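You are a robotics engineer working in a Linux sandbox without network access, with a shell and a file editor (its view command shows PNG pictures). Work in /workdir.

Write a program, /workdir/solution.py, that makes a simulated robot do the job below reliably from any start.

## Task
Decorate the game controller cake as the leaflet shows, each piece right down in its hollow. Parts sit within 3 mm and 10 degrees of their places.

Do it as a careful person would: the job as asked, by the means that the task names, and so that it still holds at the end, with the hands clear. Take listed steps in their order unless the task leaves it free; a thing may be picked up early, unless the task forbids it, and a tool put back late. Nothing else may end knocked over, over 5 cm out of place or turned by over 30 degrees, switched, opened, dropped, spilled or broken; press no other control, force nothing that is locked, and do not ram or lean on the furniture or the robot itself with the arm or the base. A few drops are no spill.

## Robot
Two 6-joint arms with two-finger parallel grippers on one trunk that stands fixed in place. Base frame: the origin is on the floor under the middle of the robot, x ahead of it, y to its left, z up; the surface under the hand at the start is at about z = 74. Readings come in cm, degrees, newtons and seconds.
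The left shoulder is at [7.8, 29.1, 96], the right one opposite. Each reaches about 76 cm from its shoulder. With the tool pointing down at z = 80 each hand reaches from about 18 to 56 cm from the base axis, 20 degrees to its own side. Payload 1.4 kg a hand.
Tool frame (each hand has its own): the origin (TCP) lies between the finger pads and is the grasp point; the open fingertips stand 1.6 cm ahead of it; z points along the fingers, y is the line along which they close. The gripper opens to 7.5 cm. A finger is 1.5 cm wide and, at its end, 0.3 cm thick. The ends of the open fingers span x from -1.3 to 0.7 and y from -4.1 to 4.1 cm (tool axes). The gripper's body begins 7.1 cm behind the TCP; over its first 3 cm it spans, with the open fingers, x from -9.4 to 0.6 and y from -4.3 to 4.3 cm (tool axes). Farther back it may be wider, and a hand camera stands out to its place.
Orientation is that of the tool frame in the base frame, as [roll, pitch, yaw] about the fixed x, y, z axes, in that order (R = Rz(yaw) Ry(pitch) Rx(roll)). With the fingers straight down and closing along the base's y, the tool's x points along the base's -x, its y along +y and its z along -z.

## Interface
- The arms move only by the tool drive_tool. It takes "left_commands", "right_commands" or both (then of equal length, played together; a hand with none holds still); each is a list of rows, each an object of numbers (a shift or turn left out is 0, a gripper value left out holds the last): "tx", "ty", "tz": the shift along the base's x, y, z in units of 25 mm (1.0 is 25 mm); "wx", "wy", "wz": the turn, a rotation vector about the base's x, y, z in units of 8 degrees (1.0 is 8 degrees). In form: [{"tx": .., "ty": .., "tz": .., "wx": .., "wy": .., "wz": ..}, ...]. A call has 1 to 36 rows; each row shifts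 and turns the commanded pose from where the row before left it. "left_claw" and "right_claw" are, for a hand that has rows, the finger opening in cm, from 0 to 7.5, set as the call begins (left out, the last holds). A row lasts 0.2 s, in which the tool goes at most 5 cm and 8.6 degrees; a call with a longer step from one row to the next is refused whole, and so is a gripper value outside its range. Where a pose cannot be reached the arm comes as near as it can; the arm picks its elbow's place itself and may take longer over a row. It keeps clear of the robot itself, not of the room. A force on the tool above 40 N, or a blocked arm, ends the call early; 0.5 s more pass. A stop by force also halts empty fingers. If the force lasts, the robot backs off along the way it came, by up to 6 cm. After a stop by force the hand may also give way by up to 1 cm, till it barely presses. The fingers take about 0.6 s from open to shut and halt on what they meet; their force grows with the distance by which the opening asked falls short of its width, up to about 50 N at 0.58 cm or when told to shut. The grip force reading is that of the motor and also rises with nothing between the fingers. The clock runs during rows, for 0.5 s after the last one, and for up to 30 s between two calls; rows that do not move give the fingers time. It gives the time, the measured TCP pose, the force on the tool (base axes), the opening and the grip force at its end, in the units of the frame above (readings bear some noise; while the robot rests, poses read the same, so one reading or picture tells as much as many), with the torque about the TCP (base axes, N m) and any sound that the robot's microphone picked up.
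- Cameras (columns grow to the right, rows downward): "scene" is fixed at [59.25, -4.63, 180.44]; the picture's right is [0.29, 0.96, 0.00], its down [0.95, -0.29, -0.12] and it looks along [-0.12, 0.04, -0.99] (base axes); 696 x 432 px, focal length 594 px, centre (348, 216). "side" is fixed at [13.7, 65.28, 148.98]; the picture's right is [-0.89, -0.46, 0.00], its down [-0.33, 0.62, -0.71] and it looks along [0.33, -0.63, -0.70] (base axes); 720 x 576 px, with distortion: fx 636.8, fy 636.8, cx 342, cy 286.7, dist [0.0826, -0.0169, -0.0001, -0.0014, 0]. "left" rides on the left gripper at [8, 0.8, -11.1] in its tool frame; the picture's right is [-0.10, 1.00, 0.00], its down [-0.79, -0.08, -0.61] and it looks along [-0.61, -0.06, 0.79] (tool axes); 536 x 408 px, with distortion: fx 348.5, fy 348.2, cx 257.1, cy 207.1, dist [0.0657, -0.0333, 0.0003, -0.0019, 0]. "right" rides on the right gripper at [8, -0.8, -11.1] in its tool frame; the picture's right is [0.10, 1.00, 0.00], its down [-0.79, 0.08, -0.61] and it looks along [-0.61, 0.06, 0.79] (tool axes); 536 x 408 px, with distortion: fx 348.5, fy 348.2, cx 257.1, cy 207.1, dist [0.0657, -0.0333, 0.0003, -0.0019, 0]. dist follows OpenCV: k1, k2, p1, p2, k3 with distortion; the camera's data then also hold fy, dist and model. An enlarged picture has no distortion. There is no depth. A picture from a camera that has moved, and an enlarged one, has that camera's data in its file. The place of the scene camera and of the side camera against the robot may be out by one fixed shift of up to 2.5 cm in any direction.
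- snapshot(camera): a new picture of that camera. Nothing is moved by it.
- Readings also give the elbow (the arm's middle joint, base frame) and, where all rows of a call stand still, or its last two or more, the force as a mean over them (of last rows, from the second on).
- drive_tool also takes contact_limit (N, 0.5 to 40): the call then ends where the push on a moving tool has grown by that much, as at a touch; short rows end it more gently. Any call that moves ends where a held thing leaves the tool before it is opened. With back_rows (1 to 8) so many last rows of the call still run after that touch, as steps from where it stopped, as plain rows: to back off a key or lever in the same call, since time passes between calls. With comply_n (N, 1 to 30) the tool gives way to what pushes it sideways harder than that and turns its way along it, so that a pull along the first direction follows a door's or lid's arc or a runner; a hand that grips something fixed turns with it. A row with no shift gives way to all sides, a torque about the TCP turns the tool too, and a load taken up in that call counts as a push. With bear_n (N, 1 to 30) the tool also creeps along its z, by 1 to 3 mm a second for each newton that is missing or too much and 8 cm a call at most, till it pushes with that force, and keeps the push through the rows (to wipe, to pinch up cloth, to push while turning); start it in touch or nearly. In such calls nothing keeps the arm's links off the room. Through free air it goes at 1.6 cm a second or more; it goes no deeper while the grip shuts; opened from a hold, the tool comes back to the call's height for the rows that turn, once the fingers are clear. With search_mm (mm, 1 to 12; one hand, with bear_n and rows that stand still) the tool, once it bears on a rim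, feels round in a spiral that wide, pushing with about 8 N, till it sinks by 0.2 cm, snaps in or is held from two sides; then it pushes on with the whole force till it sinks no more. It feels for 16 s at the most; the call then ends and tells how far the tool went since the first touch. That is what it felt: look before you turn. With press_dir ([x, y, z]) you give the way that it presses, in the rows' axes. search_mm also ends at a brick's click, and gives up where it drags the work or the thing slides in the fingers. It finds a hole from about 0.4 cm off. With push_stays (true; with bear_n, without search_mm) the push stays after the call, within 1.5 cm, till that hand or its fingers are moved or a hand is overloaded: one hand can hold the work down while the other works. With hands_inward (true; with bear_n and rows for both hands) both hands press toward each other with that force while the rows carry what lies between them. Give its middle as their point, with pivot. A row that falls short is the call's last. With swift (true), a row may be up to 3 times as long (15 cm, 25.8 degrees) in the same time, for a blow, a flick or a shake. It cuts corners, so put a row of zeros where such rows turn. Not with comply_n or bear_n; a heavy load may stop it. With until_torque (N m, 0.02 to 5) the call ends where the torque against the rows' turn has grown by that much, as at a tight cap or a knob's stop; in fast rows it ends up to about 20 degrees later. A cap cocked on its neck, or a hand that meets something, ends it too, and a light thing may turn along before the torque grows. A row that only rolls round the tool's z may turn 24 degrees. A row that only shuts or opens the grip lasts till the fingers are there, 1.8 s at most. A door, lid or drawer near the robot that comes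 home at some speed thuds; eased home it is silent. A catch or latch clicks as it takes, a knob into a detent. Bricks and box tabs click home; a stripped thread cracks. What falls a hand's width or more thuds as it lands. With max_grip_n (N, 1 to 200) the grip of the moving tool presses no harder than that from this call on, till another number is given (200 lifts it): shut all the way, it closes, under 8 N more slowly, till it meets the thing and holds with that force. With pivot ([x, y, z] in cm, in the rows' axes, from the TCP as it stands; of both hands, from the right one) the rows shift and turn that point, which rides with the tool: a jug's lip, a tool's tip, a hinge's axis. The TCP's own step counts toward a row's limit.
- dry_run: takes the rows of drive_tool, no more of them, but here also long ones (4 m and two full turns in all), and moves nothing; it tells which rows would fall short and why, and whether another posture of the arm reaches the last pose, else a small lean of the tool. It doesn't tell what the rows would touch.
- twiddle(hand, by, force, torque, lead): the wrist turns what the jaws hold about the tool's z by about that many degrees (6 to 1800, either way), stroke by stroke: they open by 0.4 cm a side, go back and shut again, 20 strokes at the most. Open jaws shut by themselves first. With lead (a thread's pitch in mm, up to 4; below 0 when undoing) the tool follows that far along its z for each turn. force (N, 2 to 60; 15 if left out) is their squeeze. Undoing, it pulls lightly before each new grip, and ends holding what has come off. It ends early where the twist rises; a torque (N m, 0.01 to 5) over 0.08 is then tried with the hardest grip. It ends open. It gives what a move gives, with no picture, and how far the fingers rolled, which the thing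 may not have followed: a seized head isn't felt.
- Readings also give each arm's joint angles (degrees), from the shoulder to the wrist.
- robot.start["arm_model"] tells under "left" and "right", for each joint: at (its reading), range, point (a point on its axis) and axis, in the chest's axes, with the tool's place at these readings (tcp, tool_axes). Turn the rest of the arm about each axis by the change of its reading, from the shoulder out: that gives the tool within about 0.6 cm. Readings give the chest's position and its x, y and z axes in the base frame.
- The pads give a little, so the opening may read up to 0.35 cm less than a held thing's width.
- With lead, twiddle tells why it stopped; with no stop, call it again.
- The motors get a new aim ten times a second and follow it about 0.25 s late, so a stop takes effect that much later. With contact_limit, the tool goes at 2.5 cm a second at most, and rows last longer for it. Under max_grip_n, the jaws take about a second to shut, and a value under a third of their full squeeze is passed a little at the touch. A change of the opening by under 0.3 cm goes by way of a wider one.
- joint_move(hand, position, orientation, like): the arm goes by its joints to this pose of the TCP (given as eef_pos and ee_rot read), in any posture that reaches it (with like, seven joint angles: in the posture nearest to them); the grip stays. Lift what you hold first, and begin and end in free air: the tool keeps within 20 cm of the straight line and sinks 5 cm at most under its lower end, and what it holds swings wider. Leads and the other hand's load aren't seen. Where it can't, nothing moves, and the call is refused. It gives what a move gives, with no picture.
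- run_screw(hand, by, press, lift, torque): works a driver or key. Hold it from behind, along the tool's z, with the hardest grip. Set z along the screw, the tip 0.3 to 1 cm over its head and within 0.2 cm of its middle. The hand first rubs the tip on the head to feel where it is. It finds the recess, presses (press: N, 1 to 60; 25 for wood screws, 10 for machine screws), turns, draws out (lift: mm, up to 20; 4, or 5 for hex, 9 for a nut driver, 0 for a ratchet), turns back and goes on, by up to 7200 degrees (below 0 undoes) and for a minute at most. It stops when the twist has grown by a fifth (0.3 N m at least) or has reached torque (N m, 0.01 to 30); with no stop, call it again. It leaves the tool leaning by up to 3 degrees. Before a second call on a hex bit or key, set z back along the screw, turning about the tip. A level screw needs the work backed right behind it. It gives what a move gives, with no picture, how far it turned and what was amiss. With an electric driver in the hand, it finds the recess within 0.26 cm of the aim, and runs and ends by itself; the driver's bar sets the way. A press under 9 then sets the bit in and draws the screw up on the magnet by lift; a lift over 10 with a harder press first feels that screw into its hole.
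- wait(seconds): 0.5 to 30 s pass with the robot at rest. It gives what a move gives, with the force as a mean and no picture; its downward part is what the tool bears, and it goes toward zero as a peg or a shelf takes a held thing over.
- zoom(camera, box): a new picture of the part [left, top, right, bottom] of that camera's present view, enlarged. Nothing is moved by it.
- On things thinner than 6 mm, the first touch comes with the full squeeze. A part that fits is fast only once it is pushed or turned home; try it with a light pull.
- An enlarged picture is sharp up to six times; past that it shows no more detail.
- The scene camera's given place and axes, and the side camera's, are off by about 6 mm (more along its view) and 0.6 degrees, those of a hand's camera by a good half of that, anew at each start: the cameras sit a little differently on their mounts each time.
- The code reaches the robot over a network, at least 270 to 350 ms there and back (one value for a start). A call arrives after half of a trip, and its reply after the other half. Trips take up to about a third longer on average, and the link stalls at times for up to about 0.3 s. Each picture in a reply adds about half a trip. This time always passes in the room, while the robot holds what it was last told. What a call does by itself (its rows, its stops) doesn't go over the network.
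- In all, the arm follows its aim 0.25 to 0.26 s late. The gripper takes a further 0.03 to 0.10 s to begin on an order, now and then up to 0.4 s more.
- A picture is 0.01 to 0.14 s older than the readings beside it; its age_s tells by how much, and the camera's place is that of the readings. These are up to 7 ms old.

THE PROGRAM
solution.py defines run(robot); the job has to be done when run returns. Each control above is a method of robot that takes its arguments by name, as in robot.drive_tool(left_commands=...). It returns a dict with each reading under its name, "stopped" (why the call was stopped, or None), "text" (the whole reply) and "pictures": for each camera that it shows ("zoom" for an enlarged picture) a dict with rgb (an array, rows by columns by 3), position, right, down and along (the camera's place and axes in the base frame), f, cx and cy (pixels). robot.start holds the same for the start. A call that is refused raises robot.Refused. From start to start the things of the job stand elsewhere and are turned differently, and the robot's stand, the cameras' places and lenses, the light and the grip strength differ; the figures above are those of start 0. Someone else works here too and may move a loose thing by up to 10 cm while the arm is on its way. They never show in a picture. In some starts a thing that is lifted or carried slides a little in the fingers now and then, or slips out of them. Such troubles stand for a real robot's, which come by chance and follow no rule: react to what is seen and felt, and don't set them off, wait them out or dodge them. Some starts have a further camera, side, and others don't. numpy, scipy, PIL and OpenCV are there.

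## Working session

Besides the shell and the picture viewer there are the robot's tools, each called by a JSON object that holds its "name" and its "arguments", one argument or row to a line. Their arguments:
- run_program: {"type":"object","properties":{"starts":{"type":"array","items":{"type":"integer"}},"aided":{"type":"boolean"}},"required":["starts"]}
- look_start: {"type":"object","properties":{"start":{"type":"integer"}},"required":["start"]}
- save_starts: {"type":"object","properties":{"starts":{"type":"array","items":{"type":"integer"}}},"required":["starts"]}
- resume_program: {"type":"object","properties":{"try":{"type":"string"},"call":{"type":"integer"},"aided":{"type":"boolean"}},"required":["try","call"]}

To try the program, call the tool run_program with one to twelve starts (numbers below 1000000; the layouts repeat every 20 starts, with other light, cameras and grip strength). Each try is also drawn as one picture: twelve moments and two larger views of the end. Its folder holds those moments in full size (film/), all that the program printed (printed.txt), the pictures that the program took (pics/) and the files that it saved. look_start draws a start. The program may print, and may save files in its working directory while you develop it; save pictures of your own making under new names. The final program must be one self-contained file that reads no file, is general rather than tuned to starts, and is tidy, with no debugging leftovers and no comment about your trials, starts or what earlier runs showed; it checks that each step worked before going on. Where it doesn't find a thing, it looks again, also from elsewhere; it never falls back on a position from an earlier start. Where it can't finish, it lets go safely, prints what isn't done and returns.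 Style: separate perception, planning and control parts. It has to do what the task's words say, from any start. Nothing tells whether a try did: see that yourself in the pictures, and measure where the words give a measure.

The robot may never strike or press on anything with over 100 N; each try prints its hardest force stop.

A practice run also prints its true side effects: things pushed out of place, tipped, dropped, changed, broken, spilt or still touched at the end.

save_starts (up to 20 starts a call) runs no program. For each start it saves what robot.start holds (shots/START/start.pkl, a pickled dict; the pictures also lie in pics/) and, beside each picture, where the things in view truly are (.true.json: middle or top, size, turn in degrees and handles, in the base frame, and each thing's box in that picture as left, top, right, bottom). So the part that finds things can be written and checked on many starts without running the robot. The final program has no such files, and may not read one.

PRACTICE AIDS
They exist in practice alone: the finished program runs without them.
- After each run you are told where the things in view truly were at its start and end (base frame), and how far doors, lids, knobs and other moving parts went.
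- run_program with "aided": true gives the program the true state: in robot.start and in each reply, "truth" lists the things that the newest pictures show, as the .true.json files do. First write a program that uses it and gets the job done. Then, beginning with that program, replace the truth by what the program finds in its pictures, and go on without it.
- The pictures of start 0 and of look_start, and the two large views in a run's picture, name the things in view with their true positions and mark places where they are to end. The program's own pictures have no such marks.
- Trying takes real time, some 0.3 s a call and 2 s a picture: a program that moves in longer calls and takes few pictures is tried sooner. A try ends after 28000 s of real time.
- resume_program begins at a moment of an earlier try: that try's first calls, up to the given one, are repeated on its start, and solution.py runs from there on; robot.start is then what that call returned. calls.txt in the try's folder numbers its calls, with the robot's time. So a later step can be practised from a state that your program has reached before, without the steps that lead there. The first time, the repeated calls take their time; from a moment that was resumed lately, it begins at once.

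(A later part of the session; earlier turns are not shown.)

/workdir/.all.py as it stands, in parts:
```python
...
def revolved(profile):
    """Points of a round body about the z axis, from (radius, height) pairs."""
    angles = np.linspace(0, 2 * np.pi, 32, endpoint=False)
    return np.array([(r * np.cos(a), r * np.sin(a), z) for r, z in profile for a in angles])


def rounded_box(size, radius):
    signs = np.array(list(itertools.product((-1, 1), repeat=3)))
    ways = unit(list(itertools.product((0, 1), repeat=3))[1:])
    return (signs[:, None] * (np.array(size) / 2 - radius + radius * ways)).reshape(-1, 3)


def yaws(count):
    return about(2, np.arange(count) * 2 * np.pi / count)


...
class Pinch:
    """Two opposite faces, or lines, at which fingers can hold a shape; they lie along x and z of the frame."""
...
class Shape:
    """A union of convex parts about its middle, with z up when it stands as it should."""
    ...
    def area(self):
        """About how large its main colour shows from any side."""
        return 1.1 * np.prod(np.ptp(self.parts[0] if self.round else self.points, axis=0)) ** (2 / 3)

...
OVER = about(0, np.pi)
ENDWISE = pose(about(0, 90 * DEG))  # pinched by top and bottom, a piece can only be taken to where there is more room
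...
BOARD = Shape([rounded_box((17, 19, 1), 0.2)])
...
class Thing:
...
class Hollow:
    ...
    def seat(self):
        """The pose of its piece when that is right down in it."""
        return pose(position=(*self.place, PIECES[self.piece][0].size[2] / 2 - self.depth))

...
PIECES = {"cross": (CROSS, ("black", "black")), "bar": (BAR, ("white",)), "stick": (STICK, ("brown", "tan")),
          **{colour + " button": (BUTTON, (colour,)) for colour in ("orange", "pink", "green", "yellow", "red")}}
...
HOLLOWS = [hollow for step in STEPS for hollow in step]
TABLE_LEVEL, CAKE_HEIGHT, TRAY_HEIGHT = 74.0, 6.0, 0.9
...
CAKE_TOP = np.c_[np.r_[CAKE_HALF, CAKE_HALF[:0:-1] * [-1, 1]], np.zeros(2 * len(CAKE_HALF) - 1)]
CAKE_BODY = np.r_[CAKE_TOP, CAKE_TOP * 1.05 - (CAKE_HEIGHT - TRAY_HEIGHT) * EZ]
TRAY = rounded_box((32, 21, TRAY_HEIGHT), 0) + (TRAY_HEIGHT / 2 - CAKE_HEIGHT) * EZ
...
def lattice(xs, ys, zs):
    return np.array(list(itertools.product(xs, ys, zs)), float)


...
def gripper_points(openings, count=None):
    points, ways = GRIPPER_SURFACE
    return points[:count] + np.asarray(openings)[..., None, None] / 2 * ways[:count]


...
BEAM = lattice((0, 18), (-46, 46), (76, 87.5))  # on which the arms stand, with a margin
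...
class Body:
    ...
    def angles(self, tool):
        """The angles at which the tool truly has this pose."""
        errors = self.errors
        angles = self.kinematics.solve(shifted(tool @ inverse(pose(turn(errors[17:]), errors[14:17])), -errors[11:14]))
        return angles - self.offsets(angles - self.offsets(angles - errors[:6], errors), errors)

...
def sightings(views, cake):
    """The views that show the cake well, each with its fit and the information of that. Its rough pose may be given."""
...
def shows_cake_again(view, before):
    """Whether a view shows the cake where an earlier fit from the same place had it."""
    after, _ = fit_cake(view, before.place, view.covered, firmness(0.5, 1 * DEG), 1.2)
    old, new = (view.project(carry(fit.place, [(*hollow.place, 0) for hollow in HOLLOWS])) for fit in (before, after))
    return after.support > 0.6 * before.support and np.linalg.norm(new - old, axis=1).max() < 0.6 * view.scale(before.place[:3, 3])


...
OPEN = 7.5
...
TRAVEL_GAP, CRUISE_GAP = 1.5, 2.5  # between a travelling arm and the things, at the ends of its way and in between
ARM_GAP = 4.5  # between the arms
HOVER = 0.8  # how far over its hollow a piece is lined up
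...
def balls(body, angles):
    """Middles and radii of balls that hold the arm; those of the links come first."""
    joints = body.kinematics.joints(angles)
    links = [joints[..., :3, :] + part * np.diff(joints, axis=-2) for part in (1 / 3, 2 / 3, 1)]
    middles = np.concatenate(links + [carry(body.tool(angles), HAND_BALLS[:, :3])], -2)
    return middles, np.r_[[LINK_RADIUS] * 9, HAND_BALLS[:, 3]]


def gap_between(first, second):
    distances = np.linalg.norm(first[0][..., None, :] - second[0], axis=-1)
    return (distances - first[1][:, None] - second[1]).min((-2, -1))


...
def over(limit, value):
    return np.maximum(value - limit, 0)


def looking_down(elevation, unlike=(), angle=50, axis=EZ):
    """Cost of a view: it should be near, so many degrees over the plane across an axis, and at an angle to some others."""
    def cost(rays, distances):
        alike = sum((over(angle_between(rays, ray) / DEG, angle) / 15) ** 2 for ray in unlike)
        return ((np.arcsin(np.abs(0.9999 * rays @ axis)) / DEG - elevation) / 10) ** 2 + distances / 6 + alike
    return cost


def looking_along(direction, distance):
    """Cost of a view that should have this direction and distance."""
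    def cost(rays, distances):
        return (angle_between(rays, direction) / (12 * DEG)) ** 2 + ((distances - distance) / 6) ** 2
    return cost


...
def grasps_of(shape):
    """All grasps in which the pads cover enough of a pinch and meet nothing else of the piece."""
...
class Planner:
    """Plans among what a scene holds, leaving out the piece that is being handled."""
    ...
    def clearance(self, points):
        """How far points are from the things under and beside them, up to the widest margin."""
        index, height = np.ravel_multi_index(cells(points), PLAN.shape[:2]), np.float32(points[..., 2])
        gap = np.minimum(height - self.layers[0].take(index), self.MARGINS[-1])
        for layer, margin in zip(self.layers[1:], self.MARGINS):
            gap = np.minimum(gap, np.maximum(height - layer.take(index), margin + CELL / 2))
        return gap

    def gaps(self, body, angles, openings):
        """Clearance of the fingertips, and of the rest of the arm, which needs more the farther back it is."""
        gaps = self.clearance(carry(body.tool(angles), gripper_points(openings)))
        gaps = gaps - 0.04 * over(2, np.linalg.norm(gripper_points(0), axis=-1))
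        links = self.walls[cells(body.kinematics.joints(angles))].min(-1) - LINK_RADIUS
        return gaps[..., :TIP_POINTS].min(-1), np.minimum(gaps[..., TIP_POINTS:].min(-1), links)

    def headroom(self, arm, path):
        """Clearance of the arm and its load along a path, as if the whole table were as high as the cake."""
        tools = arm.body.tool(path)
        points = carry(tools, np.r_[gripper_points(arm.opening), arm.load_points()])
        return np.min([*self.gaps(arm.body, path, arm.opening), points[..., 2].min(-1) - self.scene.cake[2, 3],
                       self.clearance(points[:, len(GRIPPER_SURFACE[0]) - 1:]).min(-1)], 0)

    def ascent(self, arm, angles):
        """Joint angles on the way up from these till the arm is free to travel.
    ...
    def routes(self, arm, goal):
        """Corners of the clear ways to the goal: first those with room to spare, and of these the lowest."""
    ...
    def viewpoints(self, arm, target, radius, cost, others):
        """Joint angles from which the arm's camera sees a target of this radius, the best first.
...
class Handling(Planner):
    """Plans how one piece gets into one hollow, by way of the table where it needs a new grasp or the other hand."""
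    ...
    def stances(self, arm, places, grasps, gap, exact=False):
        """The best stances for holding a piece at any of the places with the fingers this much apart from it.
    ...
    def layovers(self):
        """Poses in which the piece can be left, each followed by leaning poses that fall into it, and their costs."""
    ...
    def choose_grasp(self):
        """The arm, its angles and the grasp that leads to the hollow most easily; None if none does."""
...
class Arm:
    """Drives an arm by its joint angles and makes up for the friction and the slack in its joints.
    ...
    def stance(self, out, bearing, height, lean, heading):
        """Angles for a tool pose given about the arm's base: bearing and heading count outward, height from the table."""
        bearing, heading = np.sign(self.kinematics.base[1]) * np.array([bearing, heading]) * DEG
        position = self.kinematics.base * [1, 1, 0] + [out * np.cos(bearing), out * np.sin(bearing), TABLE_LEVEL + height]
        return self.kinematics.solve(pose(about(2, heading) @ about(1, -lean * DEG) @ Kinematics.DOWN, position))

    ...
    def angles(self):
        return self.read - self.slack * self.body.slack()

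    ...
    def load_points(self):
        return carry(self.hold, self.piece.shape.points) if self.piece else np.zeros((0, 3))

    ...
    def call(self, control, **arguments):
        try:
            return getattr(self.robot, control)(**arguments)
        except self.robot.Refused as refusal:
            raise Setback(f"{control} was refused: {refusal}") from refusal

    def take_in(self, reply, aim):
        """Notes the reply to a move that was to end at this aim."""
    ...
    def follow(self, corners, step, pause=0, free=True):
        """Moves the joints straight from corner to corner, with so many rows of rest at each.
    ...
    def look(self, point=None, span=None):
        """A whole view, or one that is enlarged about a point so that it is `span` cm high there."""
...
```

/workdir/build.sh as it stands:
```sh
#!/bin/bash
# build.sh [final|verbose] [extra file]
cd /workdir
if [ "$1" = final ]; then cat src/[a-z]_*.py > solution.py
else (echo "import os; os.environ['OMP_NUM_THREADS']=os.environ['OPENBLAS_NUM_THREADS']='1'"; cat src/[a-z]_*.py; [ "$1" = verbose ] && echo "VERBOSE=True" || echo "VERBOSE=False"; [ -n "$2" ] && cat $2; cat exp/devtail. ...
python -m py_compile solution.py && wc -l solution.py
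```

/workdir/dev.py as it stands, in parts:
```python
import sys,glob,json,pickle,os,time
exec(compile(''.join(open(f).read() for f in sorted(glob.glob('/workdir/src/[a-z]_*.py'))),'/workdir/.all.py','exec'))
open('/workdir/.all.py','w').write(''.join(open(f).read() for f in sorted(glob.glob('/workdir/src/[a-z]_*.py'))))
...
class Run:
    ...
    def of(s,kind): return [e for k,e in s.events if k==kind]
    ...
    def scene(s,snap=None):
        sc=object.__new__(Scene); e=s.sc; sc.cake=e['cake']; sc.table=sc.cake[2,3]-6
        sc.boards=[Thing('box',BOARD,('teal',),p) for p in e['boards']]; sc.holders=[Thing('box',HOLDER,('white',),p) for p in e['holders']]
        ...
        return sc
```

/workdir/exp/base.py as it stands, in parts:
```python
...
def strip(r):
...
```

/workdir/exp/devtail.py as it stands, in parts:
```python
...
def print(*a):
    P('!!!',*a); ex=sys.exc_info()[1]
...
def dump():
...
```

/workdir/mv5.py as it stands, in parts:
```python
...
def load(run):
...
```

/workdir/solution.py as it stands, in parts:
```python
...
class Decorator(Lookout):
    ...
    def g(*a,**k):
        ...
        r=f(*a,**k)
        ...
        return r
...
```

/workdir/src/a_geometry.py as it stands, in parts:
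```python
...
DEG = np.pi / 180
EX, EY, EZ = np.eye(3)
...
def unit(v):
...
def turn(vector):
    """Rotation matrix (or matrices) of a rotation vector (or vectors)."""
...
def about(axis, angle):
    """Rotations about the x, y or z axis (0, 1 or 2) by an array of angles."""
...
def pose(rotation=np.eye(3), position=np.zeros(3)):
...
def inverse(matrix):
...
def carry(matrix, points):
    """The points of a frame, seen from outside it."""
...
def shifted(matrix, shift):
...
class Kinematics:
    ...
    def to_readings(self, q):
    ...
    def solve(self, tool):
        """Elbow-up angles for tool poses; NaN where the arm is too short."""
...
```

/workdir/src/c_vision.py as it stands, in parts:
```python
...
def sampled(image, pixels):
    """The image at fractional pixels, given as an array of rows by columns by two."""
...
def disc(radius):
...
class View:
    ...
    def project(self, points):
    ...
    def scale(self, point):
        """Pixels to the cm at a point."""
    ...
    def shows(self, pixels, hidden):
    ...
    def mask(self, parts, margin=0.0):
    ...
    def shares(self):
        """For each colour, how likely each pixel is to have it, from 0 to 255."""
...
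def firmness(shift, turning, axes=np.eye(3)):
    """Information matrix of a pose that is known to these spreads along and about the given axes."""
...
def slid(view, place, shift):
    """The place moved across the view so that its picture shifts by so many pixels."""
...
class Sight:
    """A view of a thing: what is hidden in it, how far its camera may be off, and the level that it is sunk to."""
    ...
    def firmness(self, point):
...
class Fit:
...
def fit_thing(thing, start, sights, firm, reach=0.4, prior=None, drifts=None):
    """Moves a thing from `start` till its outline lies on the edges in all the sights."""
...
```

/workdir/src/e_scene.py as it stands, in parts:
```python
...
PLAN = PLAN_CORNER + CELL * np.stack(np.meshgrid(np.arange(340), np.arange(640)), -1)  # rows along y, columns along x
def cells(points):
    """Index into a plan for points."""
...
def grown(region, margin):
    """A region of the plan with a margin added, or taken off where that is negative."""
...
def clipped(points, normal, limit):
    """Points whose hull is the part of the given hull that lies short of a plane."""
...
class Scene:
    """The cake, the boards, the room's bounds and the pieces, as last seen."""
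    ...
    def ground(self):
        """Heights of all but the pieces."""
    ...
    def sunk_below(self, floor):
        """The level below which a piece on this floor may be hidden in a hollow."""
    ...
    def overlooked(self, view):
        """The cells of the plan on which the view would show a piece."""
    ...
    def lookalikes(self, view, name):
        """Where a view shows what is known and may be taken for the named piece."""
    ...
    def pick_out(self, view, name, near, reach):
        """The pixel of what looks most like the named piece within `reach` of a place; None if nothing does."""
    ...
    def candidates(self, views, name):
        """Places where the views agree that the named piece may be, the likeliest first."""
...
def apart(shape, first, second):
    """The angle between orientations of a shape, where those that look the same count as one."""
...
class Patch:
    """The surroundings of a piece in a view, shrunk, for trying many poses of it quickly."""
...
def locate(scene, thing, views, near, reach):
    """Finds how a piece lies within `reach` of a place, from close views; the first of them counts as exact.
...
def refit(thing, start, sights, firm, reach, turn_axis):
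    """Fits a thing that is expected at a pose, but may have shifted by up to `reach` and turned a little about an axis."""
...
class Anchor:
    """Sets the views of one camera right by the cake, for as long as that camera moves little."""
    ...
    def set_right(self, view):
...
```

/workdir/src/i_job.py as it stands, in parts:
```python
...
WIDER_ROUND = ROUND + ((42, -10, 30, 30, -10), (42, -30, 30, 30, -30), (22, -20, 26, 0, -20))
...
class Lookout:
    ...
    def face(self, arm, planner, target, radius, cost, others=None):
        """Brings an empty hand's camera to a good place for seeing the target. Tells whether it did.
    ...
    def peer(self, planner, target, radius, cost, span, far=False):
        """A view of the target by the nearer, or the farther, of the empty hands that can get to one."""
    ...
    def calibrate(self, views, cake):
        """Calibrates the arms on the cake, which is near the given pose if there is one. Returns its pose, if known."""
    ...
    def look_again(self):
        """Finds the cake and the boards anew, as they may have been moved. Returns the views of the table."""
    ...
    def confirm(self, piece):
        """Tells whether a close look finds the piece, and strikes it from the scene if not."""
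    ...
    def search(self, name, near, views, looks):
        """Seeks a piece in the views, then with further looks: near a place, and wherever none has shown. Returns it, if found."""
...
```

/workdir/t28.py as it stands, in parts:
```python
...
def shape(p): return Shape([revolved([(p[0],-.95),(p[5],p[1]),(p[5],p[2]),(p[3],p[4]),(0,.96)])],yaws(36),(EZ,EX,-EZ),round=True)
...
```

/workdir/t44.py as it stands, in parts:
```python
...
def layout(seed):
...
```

```bash
cd /workdir; cp -r src data/src_pre_tidy; cat > e_tmp.py <<'EOF'
import glob
E={}
def R(key,text,n=1): E.setdefault(key[0],[]).append((int(key[1:]),n,text.strip('\n').split('\n')))
R('a123','''
        ways = np.sin(pitches)[..., None] * out[..., None, :] + np.cos(pitches)[..., None] * EZ
        links = self.lengths[:, None] * ways
''')
R('b59','''
BUTTON = Shape([revolved([(0.87, -0.95), (0.995, -0.79), (0.995, 0.66), (0.76, 0.9), (0, 0.96)])],
               alike=yaws(36), rests=(EZ, EX, -EZ), round=True,
               pinches=(Pinch(pose(position=-0.07 * EZ), 2.0, (0, 0.72)),
                        Pinch(ENDWISE, 1.9, (0.5, 0.5), 1),
                        Pinch(ENDWISE @ pose(OVER), 1.9, (0.5, 0.5), 1)))
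BAR = Shape([rounded_box((2.6, 1.2, 1.8), 0.15)],
            alike=np.r_[yaws(2), yaws(2) @ OVER], rests=(EZ, EY, EX),
            pinches=(Pinch(pose(), 1.2, (1.15, 0.75)),
                     Pinch(pose(about(2, 90 * DEG)), 2.6, (0.45, 0.75)),
                     Pinch(ENDWISE, 1.8, (1.15, 0.45), 1)))
CROSS = Shape([rounded_box((5, 1.7, 1.8), 0.15), rounded_box((1.7, 5, 1.8), 0.15)],
              alike=np.r_[yaws(4), yaws(4) @ OVER], rests=(EZ, EX, unit([1, 1, 0])),
              pinches=(Pinch(pose(), 5.0, (0.7, 0.75)),
                       Pinch(pose(position=1.7 * EX), 1.7, (0.65, 0.75), 2)))
STICK = Shape([revolved([(1.6, 1.2), (1.6, 2.08), (1.3, 2.3), (0, 2.45)]),
               revolved([(0.62, -2.45), (0.7, -2.37), (0.7, 1.2)])],
              alike=yaws(36), rests=(EZ, unit([0.97, 0, 0.24]), -EZ), round=True,
              pinches=(Pinch(pose(position=1.64 * EZ), 3.2, (0, 0.44)),
                       Pinch(pose(position=-0.6 * EZ), 1.4, (0, 1.7), 0.5)))
''',11)
R('b125','''
CAKE_HALF = np.array([(0, -5.7), (6.5, -6), (7.8, -6.4), (9.9, -8.2), (11.2, -8.5), (12.7, -8.2), (13.8, -7),
                      (14.2, -4.3), (13.6, 2.9), (12.6, 5.7), (11.4, 7), (9.5, 7.9), (7.5, 7.95), (3.5, 6.9)])
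''',2)
R('c264','''
    """Edges near the thing's outline with its colour inside and, unless the background shares it, another outside."""
''')
R('c268','''
    keep = view.shows(pixels, hidden) & view.shows(pixels + 3 * normals, hidden)
    keep &= carry(place, points)[:, 2] > sight.floor
''')
R('c278','''
    own, behind = (np.array([sampled(share, at) for share in shares])[parts, np.arange(len(parts))]
                   for at in (grid, beyond))
''')
R('c308','''
    support = sum(map(np.sum, supports)) / (seen + 5)
    return Fit(place, support, seen, drifts, [row.sum() / (len(row) + 5) for row in supports])
''')
R('c316','''
    keep = np.all([view.shows(pixels + offset * normals, hidden) for offset in (-3, 0, 3)], 0)
''')
R('c333','''
    """Edges near the rims and, more sparsely, near the seated pieces, each given with its sight and its seat."""
''')
R('d86','''
    starts = [shifted(place, way * (place[:3, 3] - view.pose[:3, 3]))
              for _, place in matches[:4] for way in (-0.06, 0, 0.06)]
''')
R('d105','''
    shift = np.linalg.norm(new - old, axis=1).max() / view.scale(before.place[:3, 3])
    return after.support > 0.6 * before.support and shift < 0.6
''')
R('e46','''
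    crossings = points[near, None] + part[..., None] * (points[far] - points[near, None])
    return np.r_[points[near], crossings.reshape(-1, 3)]
''')
R('e77','''
            firm = firmness([0.5, 0.5, 0.02], np.array([0.02, 0.02, 3]) * DEG)
            box.pose = fit_thing(box, start, sights, firm, 0.7).place
''')
R('e85','''
                # A part of the board may be covered, so each side of the patch is tried as its edge.
                flush = pose(position=(BOARD.size[1] - np.tile(sides[::-1], 2))[:, None] / 2 * EY)
''')
R('e113','''
        within = (PLAN[..., 0] > BEAM[:, 0].max() + 1) & (PLAN[..., 0] < 82) & (np.abs(PLAN[..., 1]) < 75)
        self.field = grown(clear, -0.5) & within
''')
R('e119','''
        boxes = [box.parts()[0] for box in self.boards + self.holders]
        return [carry(self.cake, CAKE_BODY), carry(self.cake, TRAY), *boxes]
''')
R('e154','''
        past_cake = view.shows(pixels, cake) | (ground > self.cake[2, 3] - 1)
        return grown(view.shows(pixels, view.covered) & past_cake, -1.5)
''')
R('e165','''
        hidden = self.hidden(view, piece.pose[:3, 3], floor, piece)
        return Sight(view, hidden, doubt, depth_doubt, self.sunk_below(floor))
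''')
R('e178','''
        twins = [piece for piece in self.pieces if piece.sure and piece.name == name]
        known = view.mask([part for piece in twins for part in piece.parts()], 0.2)
''')
R('e185','''
        """Middles, areas and lengths, in pixels, of what has the named piece's colour and is nothing else known."""
''')
R('e187','''
        region = cv2.morphologyEx(region, cv2.MORPH_OPEN, disc(0.3 * scale))
        _, _, stats, middles = cv2.connectedComponentsWithStats(region)
''')
R('e207','''
        costs = np.log(areas / scale ** 2 / PIECES[name][0].area()) ** 2
        costs += (misses / reach) ** 2 + 100 * (misses > reach)
''')
R('e272','''
        self.view, self.thing = view, thing
        self.middle, self.shrink = view.project(place), self.DETAIL / view.scale(place)
''')
R('e277','''
        self.gains = {name: np.float32((sampled(share, grid) - 0.5) * view.shows(grid, hidden) - 0.02)
                      for name, share in shares.items()}
''')
R('e280','''
        """How well the shape, turned as at this place, covers its colours at best, and where its middle then is."""
''')
R('e296','''
    toward = sum(a @ view.pose[:3, 3] for a, view in zip(across, views))
    return np.linalg.solve(sum(across) + pull, toward + pull @ guess)
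''')
R('e322','''
    sights = [Sight(view, scene.hidden(view, near, floor, thing), 0.001 if view is views[0] else 0.12,
                    floor=scene.sunk_below(floor)) for view in views]
    around = [Patch(sight.view, sight.hidden | scene.lookalikes(sight.view, thing.name), thing, near, reach)
              for sight in sights]
''',3)
R('e329','''
        shown = np.array([slid(view, place, pixel - view.project(place[:3, 3]))[:3, 3]
                          for view, pixel in zip(views, pixels)])
''')
R('e388','''
    """Fits a thing that is expected at a pose, but may have shifted by `reach` and turned a little about an axis."""
''')
R('e413','''
        parts = [clipped(part, -EZ, -level)
                 for piece in scene.pieces for part in piece.parts() if part[:, 2].max() > level]
''')
R('e415','''
        seated = [(piece, scene.sight(view, piece, level), inverse(scene.cake) @ piece.pose)
                  for piece in scene.filled.values()
''')
R('e432','''
    distance = np.linalg.norm(place[:3, 3] - seat[:3, 3])
    return distance < tolerance and apart(shape, place[:3, :3], seat[:3, :3]) < 8 * DEG
''')
R('g43','''
    """Cost of a view that should be near, so many degrees over the plane across an axis, and unlike some others."""
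''')
R('g81','''
        bites = lattice(np.unique(pinch.half[0] * np.array([-0.7, 0, 0.7])), [0],
                        pinch.half[1] * np.array([-1, -0.7, -0.35, 0, 0.35, 0.7, 1]))
''')
R('g84','''
        wider = [point * [1, 0, 1] for point in np.vstack(inner) if abs(point[1]) > pinch.width / 2 + 0.05]
        wider = np.unique(np.round(wider, 1), axis=0)
''')
R('g93','''
            costs = pinch.cost + 5 * over(np.array(spans), 0.85) + 0.4 * np.abs(bites[:, 0])
            found += [(pinch.frame @ tool, pinch.width, bulk @ rotation, cost)
                      for tool, span, cost, clear in zip(tools, spans, costs, free) if clear and span > 0.38]
''',2)
R('g185','''
            swung = [np.r_[arm.home[0], angles[1:]] for angles in (first, last)]
            ways += [[first, arm.home, last, goal], [first, *swung, last, goal]]
''')
R('g198','''
        choices = itertools.product(rotations.reshape(-1, 3, 3), looks, (19, 23, 28, 34, 42, 50))
        rotations, looks, distances = map(np.array, zip(*choices))
''')
R('g202','''
        costs = (cost(rays, distances) + np.abs(looks[:, 0]) + 0.5 * np.abs(angles - arm.angles).max(-1)
                 + np.exp(-room / (6 * DEG)))
''')
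R('g207','''
        from_links, from_hand = (gap_between((line, np.zeros(line.shape[1])), (middles[some], radii[some]))
                                 for some in (slice(-4), slice(-3, None)))
        costs += 8 * over(np.minimum(self.clearance(line).min(1), from_links), 1.0) + 2 * over(from_hand, 0)
        free = self.headroom(arm, angles) > TRAVEL_GAP + 0.5
        free &= gap_between(balls(body, angles), (middles, radii)) > ARM_GAP + 2.5
''',3)
R('g280','''
                leans = [turn(way * 13 * DEG * axis) @ rotation for axis in axes for way in (-1, 1)]
                leaning = np.array([rotation, *leans])
''')
R('g350','''
                merit = min(self.gaps(arm.body, angles, OPEN)[1], 1) - 0.01 * np.linalg.norm(toward)
                options.append((merit, angles, tool @ arm.hold))
''')
R('h25','''
        self.picture_size = np.array(lens["rgb"].shape[1::-1])
        self.focal, self.centre = lens["f"], (lens["cx"], lens["cy"])
''')
R('h34','''
        """Angles for a tool pose about the arm's base: bearing and heading count outward, height from the table."""
''')
R('h36','''
        position = np.r_[self.kinematics.base[:2], TABLE_LEVEL + height] + out * about(2, bearing) @ EX
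''')
R('h91','''
        rows = [dict(zip(("tx", "ty", "tz", "wx", "wy", "wz"), step.tolist())) for step in steps]
        return {self.side + "_commands": rows}
''')
R('h139','''
                reply = self.robot.joint_move(hand=self.side, position=tool[:3, 3].tolist(),
                                              orientation=turned.tolist(),
                                              like=self.kinematics.to_readings(self.aim).tolist())
                self.take_in(reply, self.aim)
''',2)
R('h164','''
            damped = np.r_[slopes * used, np.eye(6) / (15 * DEG)]
            step = used * np.linalg.lstsq(damped, np.r_[miss, np.zeros(6)], rcond=None)[0]
''')
R('h188','''
            gain = 1 if abs(step).max() > 1.5 * DEG else 0.85
            self.follow([self.angles + gain * step], 1.0, free=height > 0.4 * HOVER)
''')
R('h212','''
            pixel = inner[:2] / inner[2] * self.focal + self.centre
            zoom = np.clip(size[1] * inner[2] / self.focal / span, 1, 6)
''')
R('h215','''
        box = np.r_[middle - half, middle + half].tolist()
        picture = self.call("zoom", camera=self.side, box=box)["pictures"]["zoom"]
''')
R('i6','''
# Poses of a hand for a look round, and for a wider one: distance and bearing from its base, height, lean and heading.
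''')
R('i27','''
        """Corners of a clear way that the robot allows, to the first goal that has one; None if none has."""
''')
R('i32','''
        """Takes the arm to the first goal that it can get to, if need be by parking the other. Tells whether it did."""
''')
R('i78','''
        """Looks over the table and calibrates the hands on the cake, anew if that is moved. Returns the views."""
''')
R('i94','''
        """Both hands' views from these stances. At first, each camera is set right by the table and its fingers."""
''')
R('i138','''
            seen = [(view, inverse(view.pose) @ fit.place, information) for view, fit, information in found]
            cake = calibrate(bodies, seen, best.place if cake is None else cake)
''',2)
R('i173','''
        highest = scene.ground()[cells(piece.pose[:3, 3])] + shape.size[2] / 2 + offset
        near = np.minimum(piece.pose[:3, 3], [np.inf, np.inf, highest])
''')
R('i178','''
            span = 2 * shape.radius + 4 * offset + (3.5 if views else 6.5)
            views.append(self.peer(planner, near, shape.radius, cost, span))
''')
R('i198','''
            count = max(1, wanted.count(name))
            scene.pieces += [Thing(name, *PIECES[name], pose(position=place)) for place in places[:count]]
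        left_to_right = sorted(scene.pieces, key=lambda piece: -piece.pose[1, 3])
        missing = [piece for piece in left_to_right if not self.confirm(piece)]
''',2)
R('i215','''
        """Seeks a piece in the views, then with further looks: near a place, and wherever none has shown.

        Returns the piece, if it is found.
        """
''')
R('i247','''
        loose = [piece for piece in self.scene.pieces
                 if piece.name == hollow.piece and piece not in self.scene.filled.values()]
''')
R('i251','''
        found = self.search(hollow.piece, loose[0].pose[:3, 3] if loose else seat, self.look_again(), 14)
        return found or next(iter(loose[1:]), None)
''')
R('i317','''
        tips = carry(tool, gripper_points(arm.opening, 4))
        lowest = np.r_[carry(tool, arm.load_points()), tips - 0.2 * EZ][:, 2].min()
''')
R('i327','''
        """Sees with both cameras where the held piece is over the cake. Returns the cake's pose as the arm reads it."""
''')
R('i335','''
        sights = [Sight(view, cover | scene.hidden(view, start[:3, 3], scene.cake[2, 3], piece, False),
                        anchors[each].doubt, 0.3) for view, cover, each in zip(views, covers, (arm, arm.other))]
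        firm = firmness(0.4, np.array([1.5, 4, 1.5]) * DEG, own.tool[:3, :3])
        fit = refit(piece, start, sights, firm, 1.0, own.tool[:3, 1])
''',3)
R('i356','''
        own_ray = target - (planned @ arm.body.mount)[:3, 3]
        self.face(arm.other, handling, target, 0.8, looking_down(32, [own_ray], 75), angles)
''')
R('i358','''
        bearings = (2 * self.misfits + np.array([-2, -1])) * 140 * DEG
        offsets = [0.02 * inward, *0.08 * about(2, bearings) @ inward]
''')
R('i364','''
        views = [(anchor.set_right(each.look(piece.pose[:3, 3], 9 + piece.shape.size[2])), anchor.doubt)
                 for each, anchor in anchors.items()]
''')
R('i442','''
        """Looks at the whole cake with each hand. A hollow whose piece doesn't show right in it counts as empty."""
''')
R('i445','''
            direction = unit(middle - arm.kinematics.base) - 0.7 * EZ
            if self.face(arm, Planner(scene), middle, 4, looking_along(direction, 34)):
''')
for k,es in E.items():
    f=glob.glob(f'src/{k}_*.py')[0]; L=open(f).read().split('\n')
    for line,n,new in sorted(es,reverse=True):
        assert len(L[line-1])>120,(k,line)
        L[line-1:line-1+n]=new
    open(f,'w').write('\n'.join(L))
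EOF
python e_tmp.py; for f in src/*.py; do awk -v f=${f:4:1} 'length>120 {print f NR": "$0}' $f; done; ./build.sh final; diff -r data/src_pre_tidy src | grep '^<' | awk 'length<=122' 
```

```text
2398 solution.py
<                (Pinch(pose(position=-0.07 * EZ), 2.0, (0, 0.72)), Pinch(ENDWISE, 1.9, (0.5, 0.5), 1),
<                 Pinch(ENDWISE @ pose(OVER), 1.9, (0.5, 0.5), 1)), True)
< BAR = Shape([rounded_box((2.6, 1.2, 1.8), 0.15)], np.r_[yaws(2), yaws(2) @ OVER], (EZ, EY, EX),
<             (Pinch(pose(), 1.2, (1.15, 0.75)), Pinch(pose(about(2, 90 * DEG)), 2.6, (0.45, 0.75)),
<              Pinch(ENDWISE, 1.8, (1.15, 0.45), 1)))
< CROSS = Shape([rounded_box((5, 1.7, 1.8), 0.15), rounded_box((1.7, 5, 1.8), 0.15)], np.r_[yaws(4), yaws(4) @ OVER],
<                revolved([(0.62, -2.45), (0.7, -2.37), (0.7, 1.2)])], yaws(36), (EZ, unit([0.97, 0, 0.24]), -EZ),
<                       (13.6, 2.9), (12.6, 5.7), (11.4, 7), (9.5, 7.9), (7.5, 7.95), (3.5, 6.9)])
<               for view in views]
<                       for tool, span, bite, clear in zip(tools, spans, bites, free) if clear and span > 0.38]
<         costs += 2 * over(gap_between((line, np.zeros(27)), (middles[-3:], radii[-3:])), 0)
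<                                                    like=self.kinematics.to_readings(self.aim).tolist()), self.aim)
<                              best.place if cake is None else cake)
<                   for view, cover, each in zip(views, covers, (arm, arm.other))]
```

```bash
cd /workdir; sed -i "s#glob.glob('/workdir/src/\[a-z\]_\*.py')#glob.glob(os.environ.get('SRC','/workdir/src')+'/[a-z]_*.py')#g" dev.py; head -3 dev.py; cat > t56.py <<'EOF'
from t44 import *
out=[]
R=Run('runs/028_start71')
for s in (BUTTON,BAR,CROSS,STICK): g=grasps_of(s); out+=[g.tools,g.costs,g.widths,g.bulks,s.points,s.alike,np.array(s.rests),s.round]
out+=[CAKE_TOP]
views=[R.view(v) for v in R.sc['views']]
sc=Scene(R.sc['cake'],views); out+=[sc.bounds,sc.field,sc.open,sc.ground(),sc.overlooked(views[1])]+[b.pose for b in sc.boards+sc.holders]
for n in PIECES: out+=[p for p,_ in sc.candidates(views[:6],n)]
f=next(sightings(views,None)); out+=[f[1].place,shows_cake_again(f[0],f[1])]
for e in R.of('locate')[::3]:
    sc=R.scene(e['scene']); th=sc.pieces[e['index']]; V=[R.view(v) for v in e['views']]; f,c=locate(sc,th,V,e['near'],e['reach']); out+=[f.place,f.support,c,sc.pick_out(V[0],th.name,e['near'],3)]
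for e in R.of('anchor')[::9]:
    sc=R.scene(e['scene']); a=Anchor(sc); a.move,a.doubt=e['move'],e['doubt']; out+=[a.set_right(R.view(e['raw'])).pose]
run,sc,arms=layout(213)
for hollow in HOLLOWS[:4]:
    piece=next(p for p in sc.pieces if p.name==hollow.piece)
    for a in arms: a.read,a.piece,a.opening=a.home,None,7.5
    out+=[Planner(sc,piece).viewpoints(a,piece.pose[:3,3],1,looking_down(60),a.other.home) for a in arms]
    H=Handling(sc,arms,piece,hollow,[]); out+=[H.direct,H.choose_grasp()[1],H.layovers()[3][0]]+list(itertools.islice(H.routes(arms[0],H.ascent(arms[0],Arm.stance(arms[0],37,-32,28,15,-15))[-1]),200))[-3:]
out+=[a.home for a in arms]+[Arm.stance(a,*s) for a in arms for s in WIDER_ROUND]
pickle.dump(out,open(sys.argv[1],'wb'))
EOF
export OMP_NUM_THREADS=1 OPENBLAS_NUM_THREADS=1; SRC=/workdir/data/src_pre_tidy python t56.py /tmp/o1.pkl & python t56.py /tmp/o2.pkl; wait; python - <<'EOF'
import pickle,numpy as np
a,b=[pickle.load(open(f'/tmp/o{i}.pkl','rb')) for i in(1,2)]
print(len(a),len(b),[i for i,(x,y) in enumerate(zip(a,b)) if np.shape(x)!=np.shape(y) or not np.allclose(x,y,atol=1e-6)])
DEG=np.pi/180
exec(open('/workdir/src/a_geometry.py').read())
inward=unit([1,2,0]); m=2
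print([0.08*about(2,(2*m+t)*140*DEG)@inward for t in(-2,-1)],[*0.08*about(2,(2*m+np.array([-2,-1]))*140*DEG)@inward])
EOF
```

```text
import sys,glob,json,pickle,os,time
exec(compile(''.join(open(f).read() for f in sorted(glob.glob(os.environ.get('SRC','/workdir/src')+'/[a-z]_*.py'))),'/workdir/.all.py','exec'))
open('/workdir/.all.py','w').write(''.join(open(f).read() for f in sorted(glob.glob(os.environ.get('SRC','/workdir/src')+'/[a-z]_*.py'))))
131 131 []
[array([ 0.07667973, -0.0228083 ,  0.        ]), array([-0.04407919,  0.06676095,  0.        ])] [array([ 0.07667973, -0.0228083 ,  0.        ]), array([-0.04407919,  0.06676095,  0.        ])]
```

```bash
cd /workdir; ./build.sh dev; cp -r src data/src_r29; df -h /workdir | tail -1
```

```text
2509 solution.py
/dev/vda        252G  4.1G   78G   5% /
```

{"name": "run_program", "arguments": {
  "starts": [80,82,83,84,87,88,90]
}}

```text
start 80: the program ran to its end; ended at 1082 s after 540 calls; force stops 0; side effects: none; picture: runs/029_start80/film.png
truly, at the start (base frame, cm): controller cake middle [52.2, 2.0, 77.0], turned -88.0 degrees; pink sugar button middle [48.4, -15.7, 75.0], turned -161.0 degrees; green sugar button middle [63.9, -20.9, 75.0], turned -156.0 degrees; yellow sugar button middle [58.1, -36.9, 75.0], turned 138.0 degrees; orange sugar button middle [37.9, -26.6, 75.0], turned 19.0 degrees; sugar cross middle [44.3, 38.8, 75.9], turned -108.0 degrees; sugar bar middle [38.4, 26.1, 74.9], turned 84.0 degrees; chocolate thumb stick middle [50.8, 26.9, 77.4], turned -21.0 degrees; sugar bar middle [36.5, 30.6, 74.9], turned -129.0 degrees; chocolate thumb stick middle [36.3, 15.3, 76.4], turned 73.0 degrees; red sugar button middle [46.5, -30.5, 75.9], turned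 90.0 degrees; stick board middle [52.5, 30.7, 75.4], turned -90.0 degrees; button board middle [51.5, -26.5, 74.5], turned -90.0 degrees
truly, at the end (base frame, cm): controller cake middle [52.2, 2.0, 77.0], turned -88.0 degrees; pink sugar button middle [57.3, -6.7, 80.3], turned 107.0 degrees; green sugar button middle [55.0, -9.2, 80.3], turned -146.0 degrees; yellow sugar button middle [52.3, -6.8, 80.4], turned -132.0 degrees; orange sugar button middle [54.8, -4.2, 80.3], turned 40.0 degrees; sugar cross middle [54.4, 10.9, 80.3], turned -88.0 degrees; sugar bar middle [55.9, 0.2, 80.3], turned 92.0 degrees; chocolate thumb stick middle [49.8, 5.9, 80.4], turned -41.0 degrees; sugar bar middle [55.8, 4.2, 80.3], turned -88.0 degrees; chocolate thumb stick middle [50.0, -2.1, 80.4], turned 58.0 degrees; red sugar button middle [46.5, -30.5, 75.9], turned 90.0 degrees; button board middle [51.5, -26.5, 74.5], turned -90.0 degrees; stick board middle [52.5, 30.7, 75.4], turned -90.0 degrees
[160] All pieces are in place.

start 82: the program ran to its end; ended at 1260 s after 599 calls; force stops 0; side effects: none; picture: runs/029_start82/film.png
truly, at the start (base frame, cm): controller cake middle [52.8, -2.0, 77.0], turned -88.0 degrees; pink sugar button middle [48.4, -21.5, 75.0], turned -162.0 degrees; green sugar button middle [37.9, 0.4, 75.0], turned -95.0 degrees; yellow sugar button middle [42.5, -25.8, 75.9], turned -133.0 degrees; orange sugar button middle [53.3, -44.1, 75.0], turned -149.0 degrees; sugar cross middle [42.6, 37.1, 74.9], turned 36.0 degrees; sugar bar middle [43.0, 25.9, 75.9], turned -161.0 degrees; chocolate thumb stick middle [62.5, 29.3, 76.4], turned 79.0 degrees; sugar bar middle [53.7, 18.7, 75.9], turned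 111.0 degrees; chocolate thumb stick middle [62.5, 18.2, 76.4], turned 135.0 degrees; red sugar button middle [46.5, -35.5, 75.9], turned 90.0 degrees; button board middle [51.5, -31.5, 74.5], turned -90.0 degrees; folded blue t-shirt middle [49.2, 72.1, 77.1], turned -89.0 degrees; stick board middle [51.5, 24.5, 75.4], turned -90.0 degrees; folded navy t-shirt middle [49.5, 72.5, 75.0], turned -91.0 degrees
truly, at the end (base frame, cm): controller cake middle [52.8, -2.0, 77.0], turned -88.0 degrees; pink sugar button middle [57.9, -10.6, 80.3], turned 51.0 degrees; green sugar button middle [55.4, -13.2, 80.3], turned -116.0 degrees; yellow sugar button middle [52.9, -10.8, 80.3], turned -7.0 degrees; orange sugar button middle [55.2, -8.2, 80.3], turned -129.0 degrees; sugar cross middle [54.9, 6.9, 80.3], turned 91.0 degrees; sugar bar middle [56.4, -3.8, 80.3], turned -89.0 degrees; chocolate thumb stick middle [50.4, -6.0, 80.4], turned 43.0 degrees; sugar bar middle [56.3, 0.2, 80.3], turned 91.0 degrees; chocolate thumb stick middle [50.2, 2.0, 80.4], turned 125.0 degrees; red sugar button middle [46.5, -35.5, 75.9], turned 90.0 degrees; button board middle [51.5, -31.5, 74.5], turned -90.0 degrees; stick board middle [51.5, 24.5, 75.4], turned -90.0 degrees
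[108] orange button: the orange button is no longer where it was
[175] All pieces are in place.

start 83: the program ran to its end; ended at 1003 s after 493 calls; force stops 0; side effects: none; picture: runs/029_start83/film.png
truly, at the start (base frame, cm): controller cake middle [46.6, 4.4, 77.0], turned -178.0 degrees; pink sugar button middle [52.2, -11.6, 75.9], turned 118.0 degrees; green sugar button middle [38.0, -10.5, 75.0], turned -31.0 degrees; yellow sugar button middle [55.4, -26.8, 75.0], turned 63.0 degrees; orange sugar button middle [60.1, -26.4, 75.0], turned -31.0 degrees; sugar cross middle [53.4, 53.0, 74.9], turned -43.0 degrees; sugar bar middle [44.7, 49.4, 74.9], turned -8.0 degrees; chocolate thumb stick middle [36.1, 30.5, 76.4], turned 93.0 degrees; sugar bar middle [36.4, 19.6, 74.9], turned 62.0 degrees; chocolate thumb stick middle [62.3, 21.7, 76.4], turned 30.0 degrees; red sugar button middle [46.5, -20.5, 75.9], turned 90.0 degrees; stick board middle [51.5, 34.6, 75.4], turned -88.0 degrees; button board middle [51.5, -16.5, 74.5], turned -90.0 degrees
truly, at the end (base frame, cm): controller cake middle [46.6, 4.4, 77.0], turned -178.0 degrees; pink sugar button middle [37.9, -0.9, 80.3], turned -130.0 degrees; green sugar button middle [35.4, 1.5, 80.3], turned 16.0 degrees; yellow sugar button middle [37.8, 4.2, 80.4], turned 97.0 degrees; orange sugar button middle [40.4, 1.7, 80.3], turned 73.0 degrees; sugar cross middle [55.4, 2.4, 80.3], turned -88.0 degrees; sugar bar middle [44.7, 0.8, 80.3], turned 4.0 degrees; chocolate thumb stick middle [42.6, 6.7, 80.4], turned 57.0 degrees; sugar bar middle [48.7, 0.9, 80.3], turned 3.0 degrees; chocolate thumb stick middle [50.5, 6.9, 80.4], turned 12.0 degrees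; red sugar button middle [46.5, -20.5, 75.9], turned 90.0 degrees; stick board middle [51.5, 34.6, 75.4], turned -88.0 degrees; button board middle [51.5, -16.5, 74.5], turned -90.0 degrees
[146] All pieces are in place.

start 84: the program ran to its end; ended at 1163 s after 555 calls; force stops 0; side effects: none; picture: runs/029_start84/film.png
truly, at the start (base frame, cm): controller cake middle [45.7, -9.5, 77.0], turned 172.0 degrees; pink sugar button middle [55.6, -47.2, 75.0], turned -1.0 degrees; green sugar button middle [44.7, -26.5, 75.0], turned 146.0 degrees; yellow sugar button middle [60.1, -26.1, 75.0], turned -56.0 degrees; orange sugar button middle [53.2, -25.4, 75.0], turned 87.0 degrees; sugar cross middle [45.2, 31.7, 74.9], turned -59.0 degrees; sugar bar middle [40.4, 24.8, 74.9], turned 40.0 degrees; chocolate thumb stick middle [54.3, 19.9, 77.4], turned -142.0 degrees; sugar bar middle [50.6, 26.0, 75.9], turned 180.0 degrees; chocolate thumb stick middle [58.5, 12.4, 77.4], turned -149.0 degrees; stick board middle [51.5, 19.5, 75.4], turned -90.0 degrees; red sugar button middle [46.5, -40.5, 75.9], turned 90.0 degrees; button board middle [51.5, -36.5, 74.5], turned -90.0 degrees
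truly, at the end (base frame, cm): controller cake middle [45.6, -9.5, 77.0], turned 172.0 degrees; pink sugar button middle [36.2, -13.1, 80.3], turned 135.0 degrees; green sugar button middle [34.1, -10.3, 80.3], turned 102.0 degrees; yellow sugar button middle [37.0, -8.1, 80.4], turned -120.0 degrees; orange sugar button middle [39.0, -10.9, 80.3], turned -154.0 degrees; sugar cross middle [54.0, -13.1, 80.3], turned -98.0 degrees; sugar bar middle [47.1, -13.3, 80.3], turned -6.0 degrees; chocolate thumb stick middle [42.1, -6.6, 80.4], turned -167.0 degrees; sugar bar middle [43.2, -12.7, 80.3], turned 173.0 degrees; chocolate thumb stick middle [50.0, -7.7, 80.4], turned -168.0 degrees; red sugar button middle [46.5, -40.5, 75.9], turned 90.0 degrees; button board middle [51.5, -36.5, 74.5], turned -90.0 degrees; stick board middle [51.5, 19.5, 75.4], turned -90.0 degrees
[158] All pieces are in place.

start 87: the program ran to its end; ended at 1108 s after 574 calls; force stops 0; side effects: none; picture: runs/029_start87/film.png
truly, at the start (base frame, cm): controller cake middle [52.8, 1.2, 77.0], turned -91.0 degrees; pink sugar button middle [49.5, -22.5, 75.9], turned 71.0 degrees; green sugar button middle [36.5, -1.0, 75.0], turned 53.0 degrees; yellow sugar button middle [63.7, -29.3, 75.0], turned -142.0 degrees; orange sugar button middle [56.1, -39.2, 75.0], turned 67.0 degrees; sugar cross middle [43.5, 38.2, 75.9], turned -98.0 degrees; sugar bar middle [38.0, 2.7, 74.9], turned -180.0 degrees; chocolate thumb stick middle [51.5, 31.5, 77.4], turned -60.0 degrees; sugar bar middle [59.0, 22.9, 75.9], turned 34.0 degrees; chocolate thumb stick middle [64.5, 29.7, 76.4], turned -139.0 degrees; red sugar button middle [46.5, -30.5,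 75.9], turned 90.0 degrees; button board middle [51.5, -26.5, 74.5], turned -90.0 degrees; stick board middle [52.9, 30.3, 75.4], turned -86.0 degrees
truly, at the end (base frame, cm): controller cake middle [52.8, 1.2, 77.0], turned -91.0 degrees; pink sugar button middle [57.5, -7.7, 80.3], turned 89.0 degrees; green sugar button middle [55.0, -10.2, 80.3], turned 34.0 degrees; yellow sugar button middle [52.5, -7.6, 80.4], turned -115.0 degrees; orange sugar button middle [55.1, -5.2, 80.3], turned 100.0 degrees; sugar cross middle [55.3, 9.9, 80.3], turned 179.0 degrees; sugar bar middle [56.5, 3.1, 80.3], turned -92.0 degrees; chocolate thumb stick middle [50.5, 5.2, 80.4], turned -85.0 degrees; sugar bar middle [56.3, -0.9, 80.3], turned 89.0 degrees; chocolate thumb stick middle [50.4, -2.8, 80.4], turned -171.0 degrees; red sugar button middle [46.5, -30.5, 75.9], turned 90.0 degrees; button board middle [51.5, -26.5, 74.5], turned -90.0 degrees; stick board middle [52.9, 30.3, 75.4], turned -86.0 degrees
[57] cross: the cross slipped out of the fingers
[166] All pieces are in place.

start 88: the program ran to its end; ended at 1119 s after 562 calls; force stops 0; side effects: none; picture: runs/029_start88/film.png
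truly, at the start (base frame, cm): controller cake middle [51.7, 7.0, 77.0], turned -91.0 degrees; pink sugar button middle [38.1, -20.9, 75.0], turned 111.0 degrees; green sugar button middle [36.6, -5.9, 75.0], turned 109.0 degrees; yellow sugar button middle [59.7, -29.8, 75.9], turned -172.0 degrees; orange sugar button middle [62.5, -20.2, 75.0], turned -3.0 degrees; sugar cross middle [47.2, 46.3, 74.9], turned 31.0 degrees; sugar bar middle [36.9, 5.6, 74.9], turned 31.0 degrees; chocolate thumb stick middle [36.6, 26.3, 76.4], turned -146.0 degrees; sugar bar middle [59.6, 37.2, 75.9], turned -105.0 degrees; chocolate thumb stick middle [52.3, 37.0, 77.4], turned -37.0 degrees; red sugar button middle [46.5, -25.5, 75.9], turned 90.0 degrees; button board middle [51.5, -21.5, 74.5], turned -90.0 degrees; stick board middle [51.5, 34.5, 75.4], turned -90.0 degrees
truly, at the end (base frame, cm): controller cake middle [51.7, 7.0, 77.0], turned -91.0 degrees; pink sugar button middle [56.5, -1.9, 80.3], turned 122.0 degrees; green sugar button middle [54.0, -4.4, 80.3], turned 91.0 degrees; yellow sugar button middle [51.5, -1.8, 80.4], turned -159.0 degrees; orange sugar button middle [54.0, 0.7, 80.3], turned 7.0 degrees; sugar cross middle [54.2, 15.8, 80.3], turned 90.0 degrees; sugar bar middle [55.3, 9.0, 80.3], turned 90.0 degrees; chocolate thumb stick middle [49.4, 11.0, 80.4], turned -166.0 degrees; sugar bar middle [55.2, 5.0, 80.3], turned -91.0 degrees; chocolate thumb stick middle [49.2, 3.0, 80.4], turned -68.0 degrees; red sugar button middle [46.5, -25.5, 75.9], turned 90.0 degrees; stick board middle [51.5, 34.5, 75.4], turned -90.0 degrees; button board middle [51.5, -21.5, 74.5], turned -90.0 degrees
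[163] All pieces are in place.

start 90: the program ran to its end; ended at 1005 s after 506 calls; force stops 0; side effects: none; picture: runs/029_start90/film.png
truly, at the start (base frame, cm): controller cake middle [51.7, 2.3, 77.0], turned -85.0 degrees; pink sugar button middle [37.3, -18.3, 75.0], turned -141.0 degrees; green sugar button middle [36.1, -23.1, 75.0], turned 118.0 degrees; yellow sugar button middle [63.6, -32.3, 75.0], turned 5.0 degrees; orange sugar button middle [36.4, -3.5, 75.0], turned -151.0 degrees; sugar cross middle [43.9, 32.9, 75.9], turned 80.0 degrees; sugar bar middle [54.2, 35.2, 75.9], turned 95.0 degrees; chocolate thumb stick middle [61.8, 37.8, 76.4], turned -74.0 degrees; sugar bar middle [37.0, 22.4, 74.9], turned -137.0 degrees; chocolate thumb stick middle [63.0, 26.1, 76.4], turned -34.0 degrees; stick board middle [51.5, 29.5, 75.4], turned -90.0 degrees; red sugar button middle [46.5, -30.5, 75.9], turned 90.0 degrees; button board middle [51.5, -26.5, 74.5], turned -90.0 degrees; folded blue t-shirt middle [49.2, 77.1, 77.1], turned -89.0 degrees
truly, at the end (base frame, cm): controller cake middle [51.7, 2.3, 77.0], turned -85.0 degrees; pink sugar button middle [57.3, -6.1, 80.3], turned -97.0 degrees; green sugar button middle [55.0, -8.7, 80.3], turned 136.0 degrees; yellow sugar button middle [52.4, -6.4, 80.4], turned 19.0 degrees; orange sugar button middle [54.6, -3.8, 80.3], turned 177.0 degrees; sugar cross middle [53.3, 11.3, 80.3], turned 95.0 degrees; sugar bar middle [55.2, 4.6, 80.3], turned 95.0 degrees; chocolate thumb stick middle [49.1, 6.1, 80.4], turned -108.0 degrees; sugar bar middle [55.4, 0.7, 80.3], turned -86.0 degrees; chocolate thumb stick middle [49.7, -1.9, 80.4], turned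 -70.0 degrees; red sugar button middle [46.5, -30.5, 75.9], turned 90.0 degrees; stick board middle [51.6, 29.5, 75.4], turned -90.0 degrees; button board middle [51.5, -26.5, 74.5], turned -90.0 degrees
[152] All pieces are in place.
```

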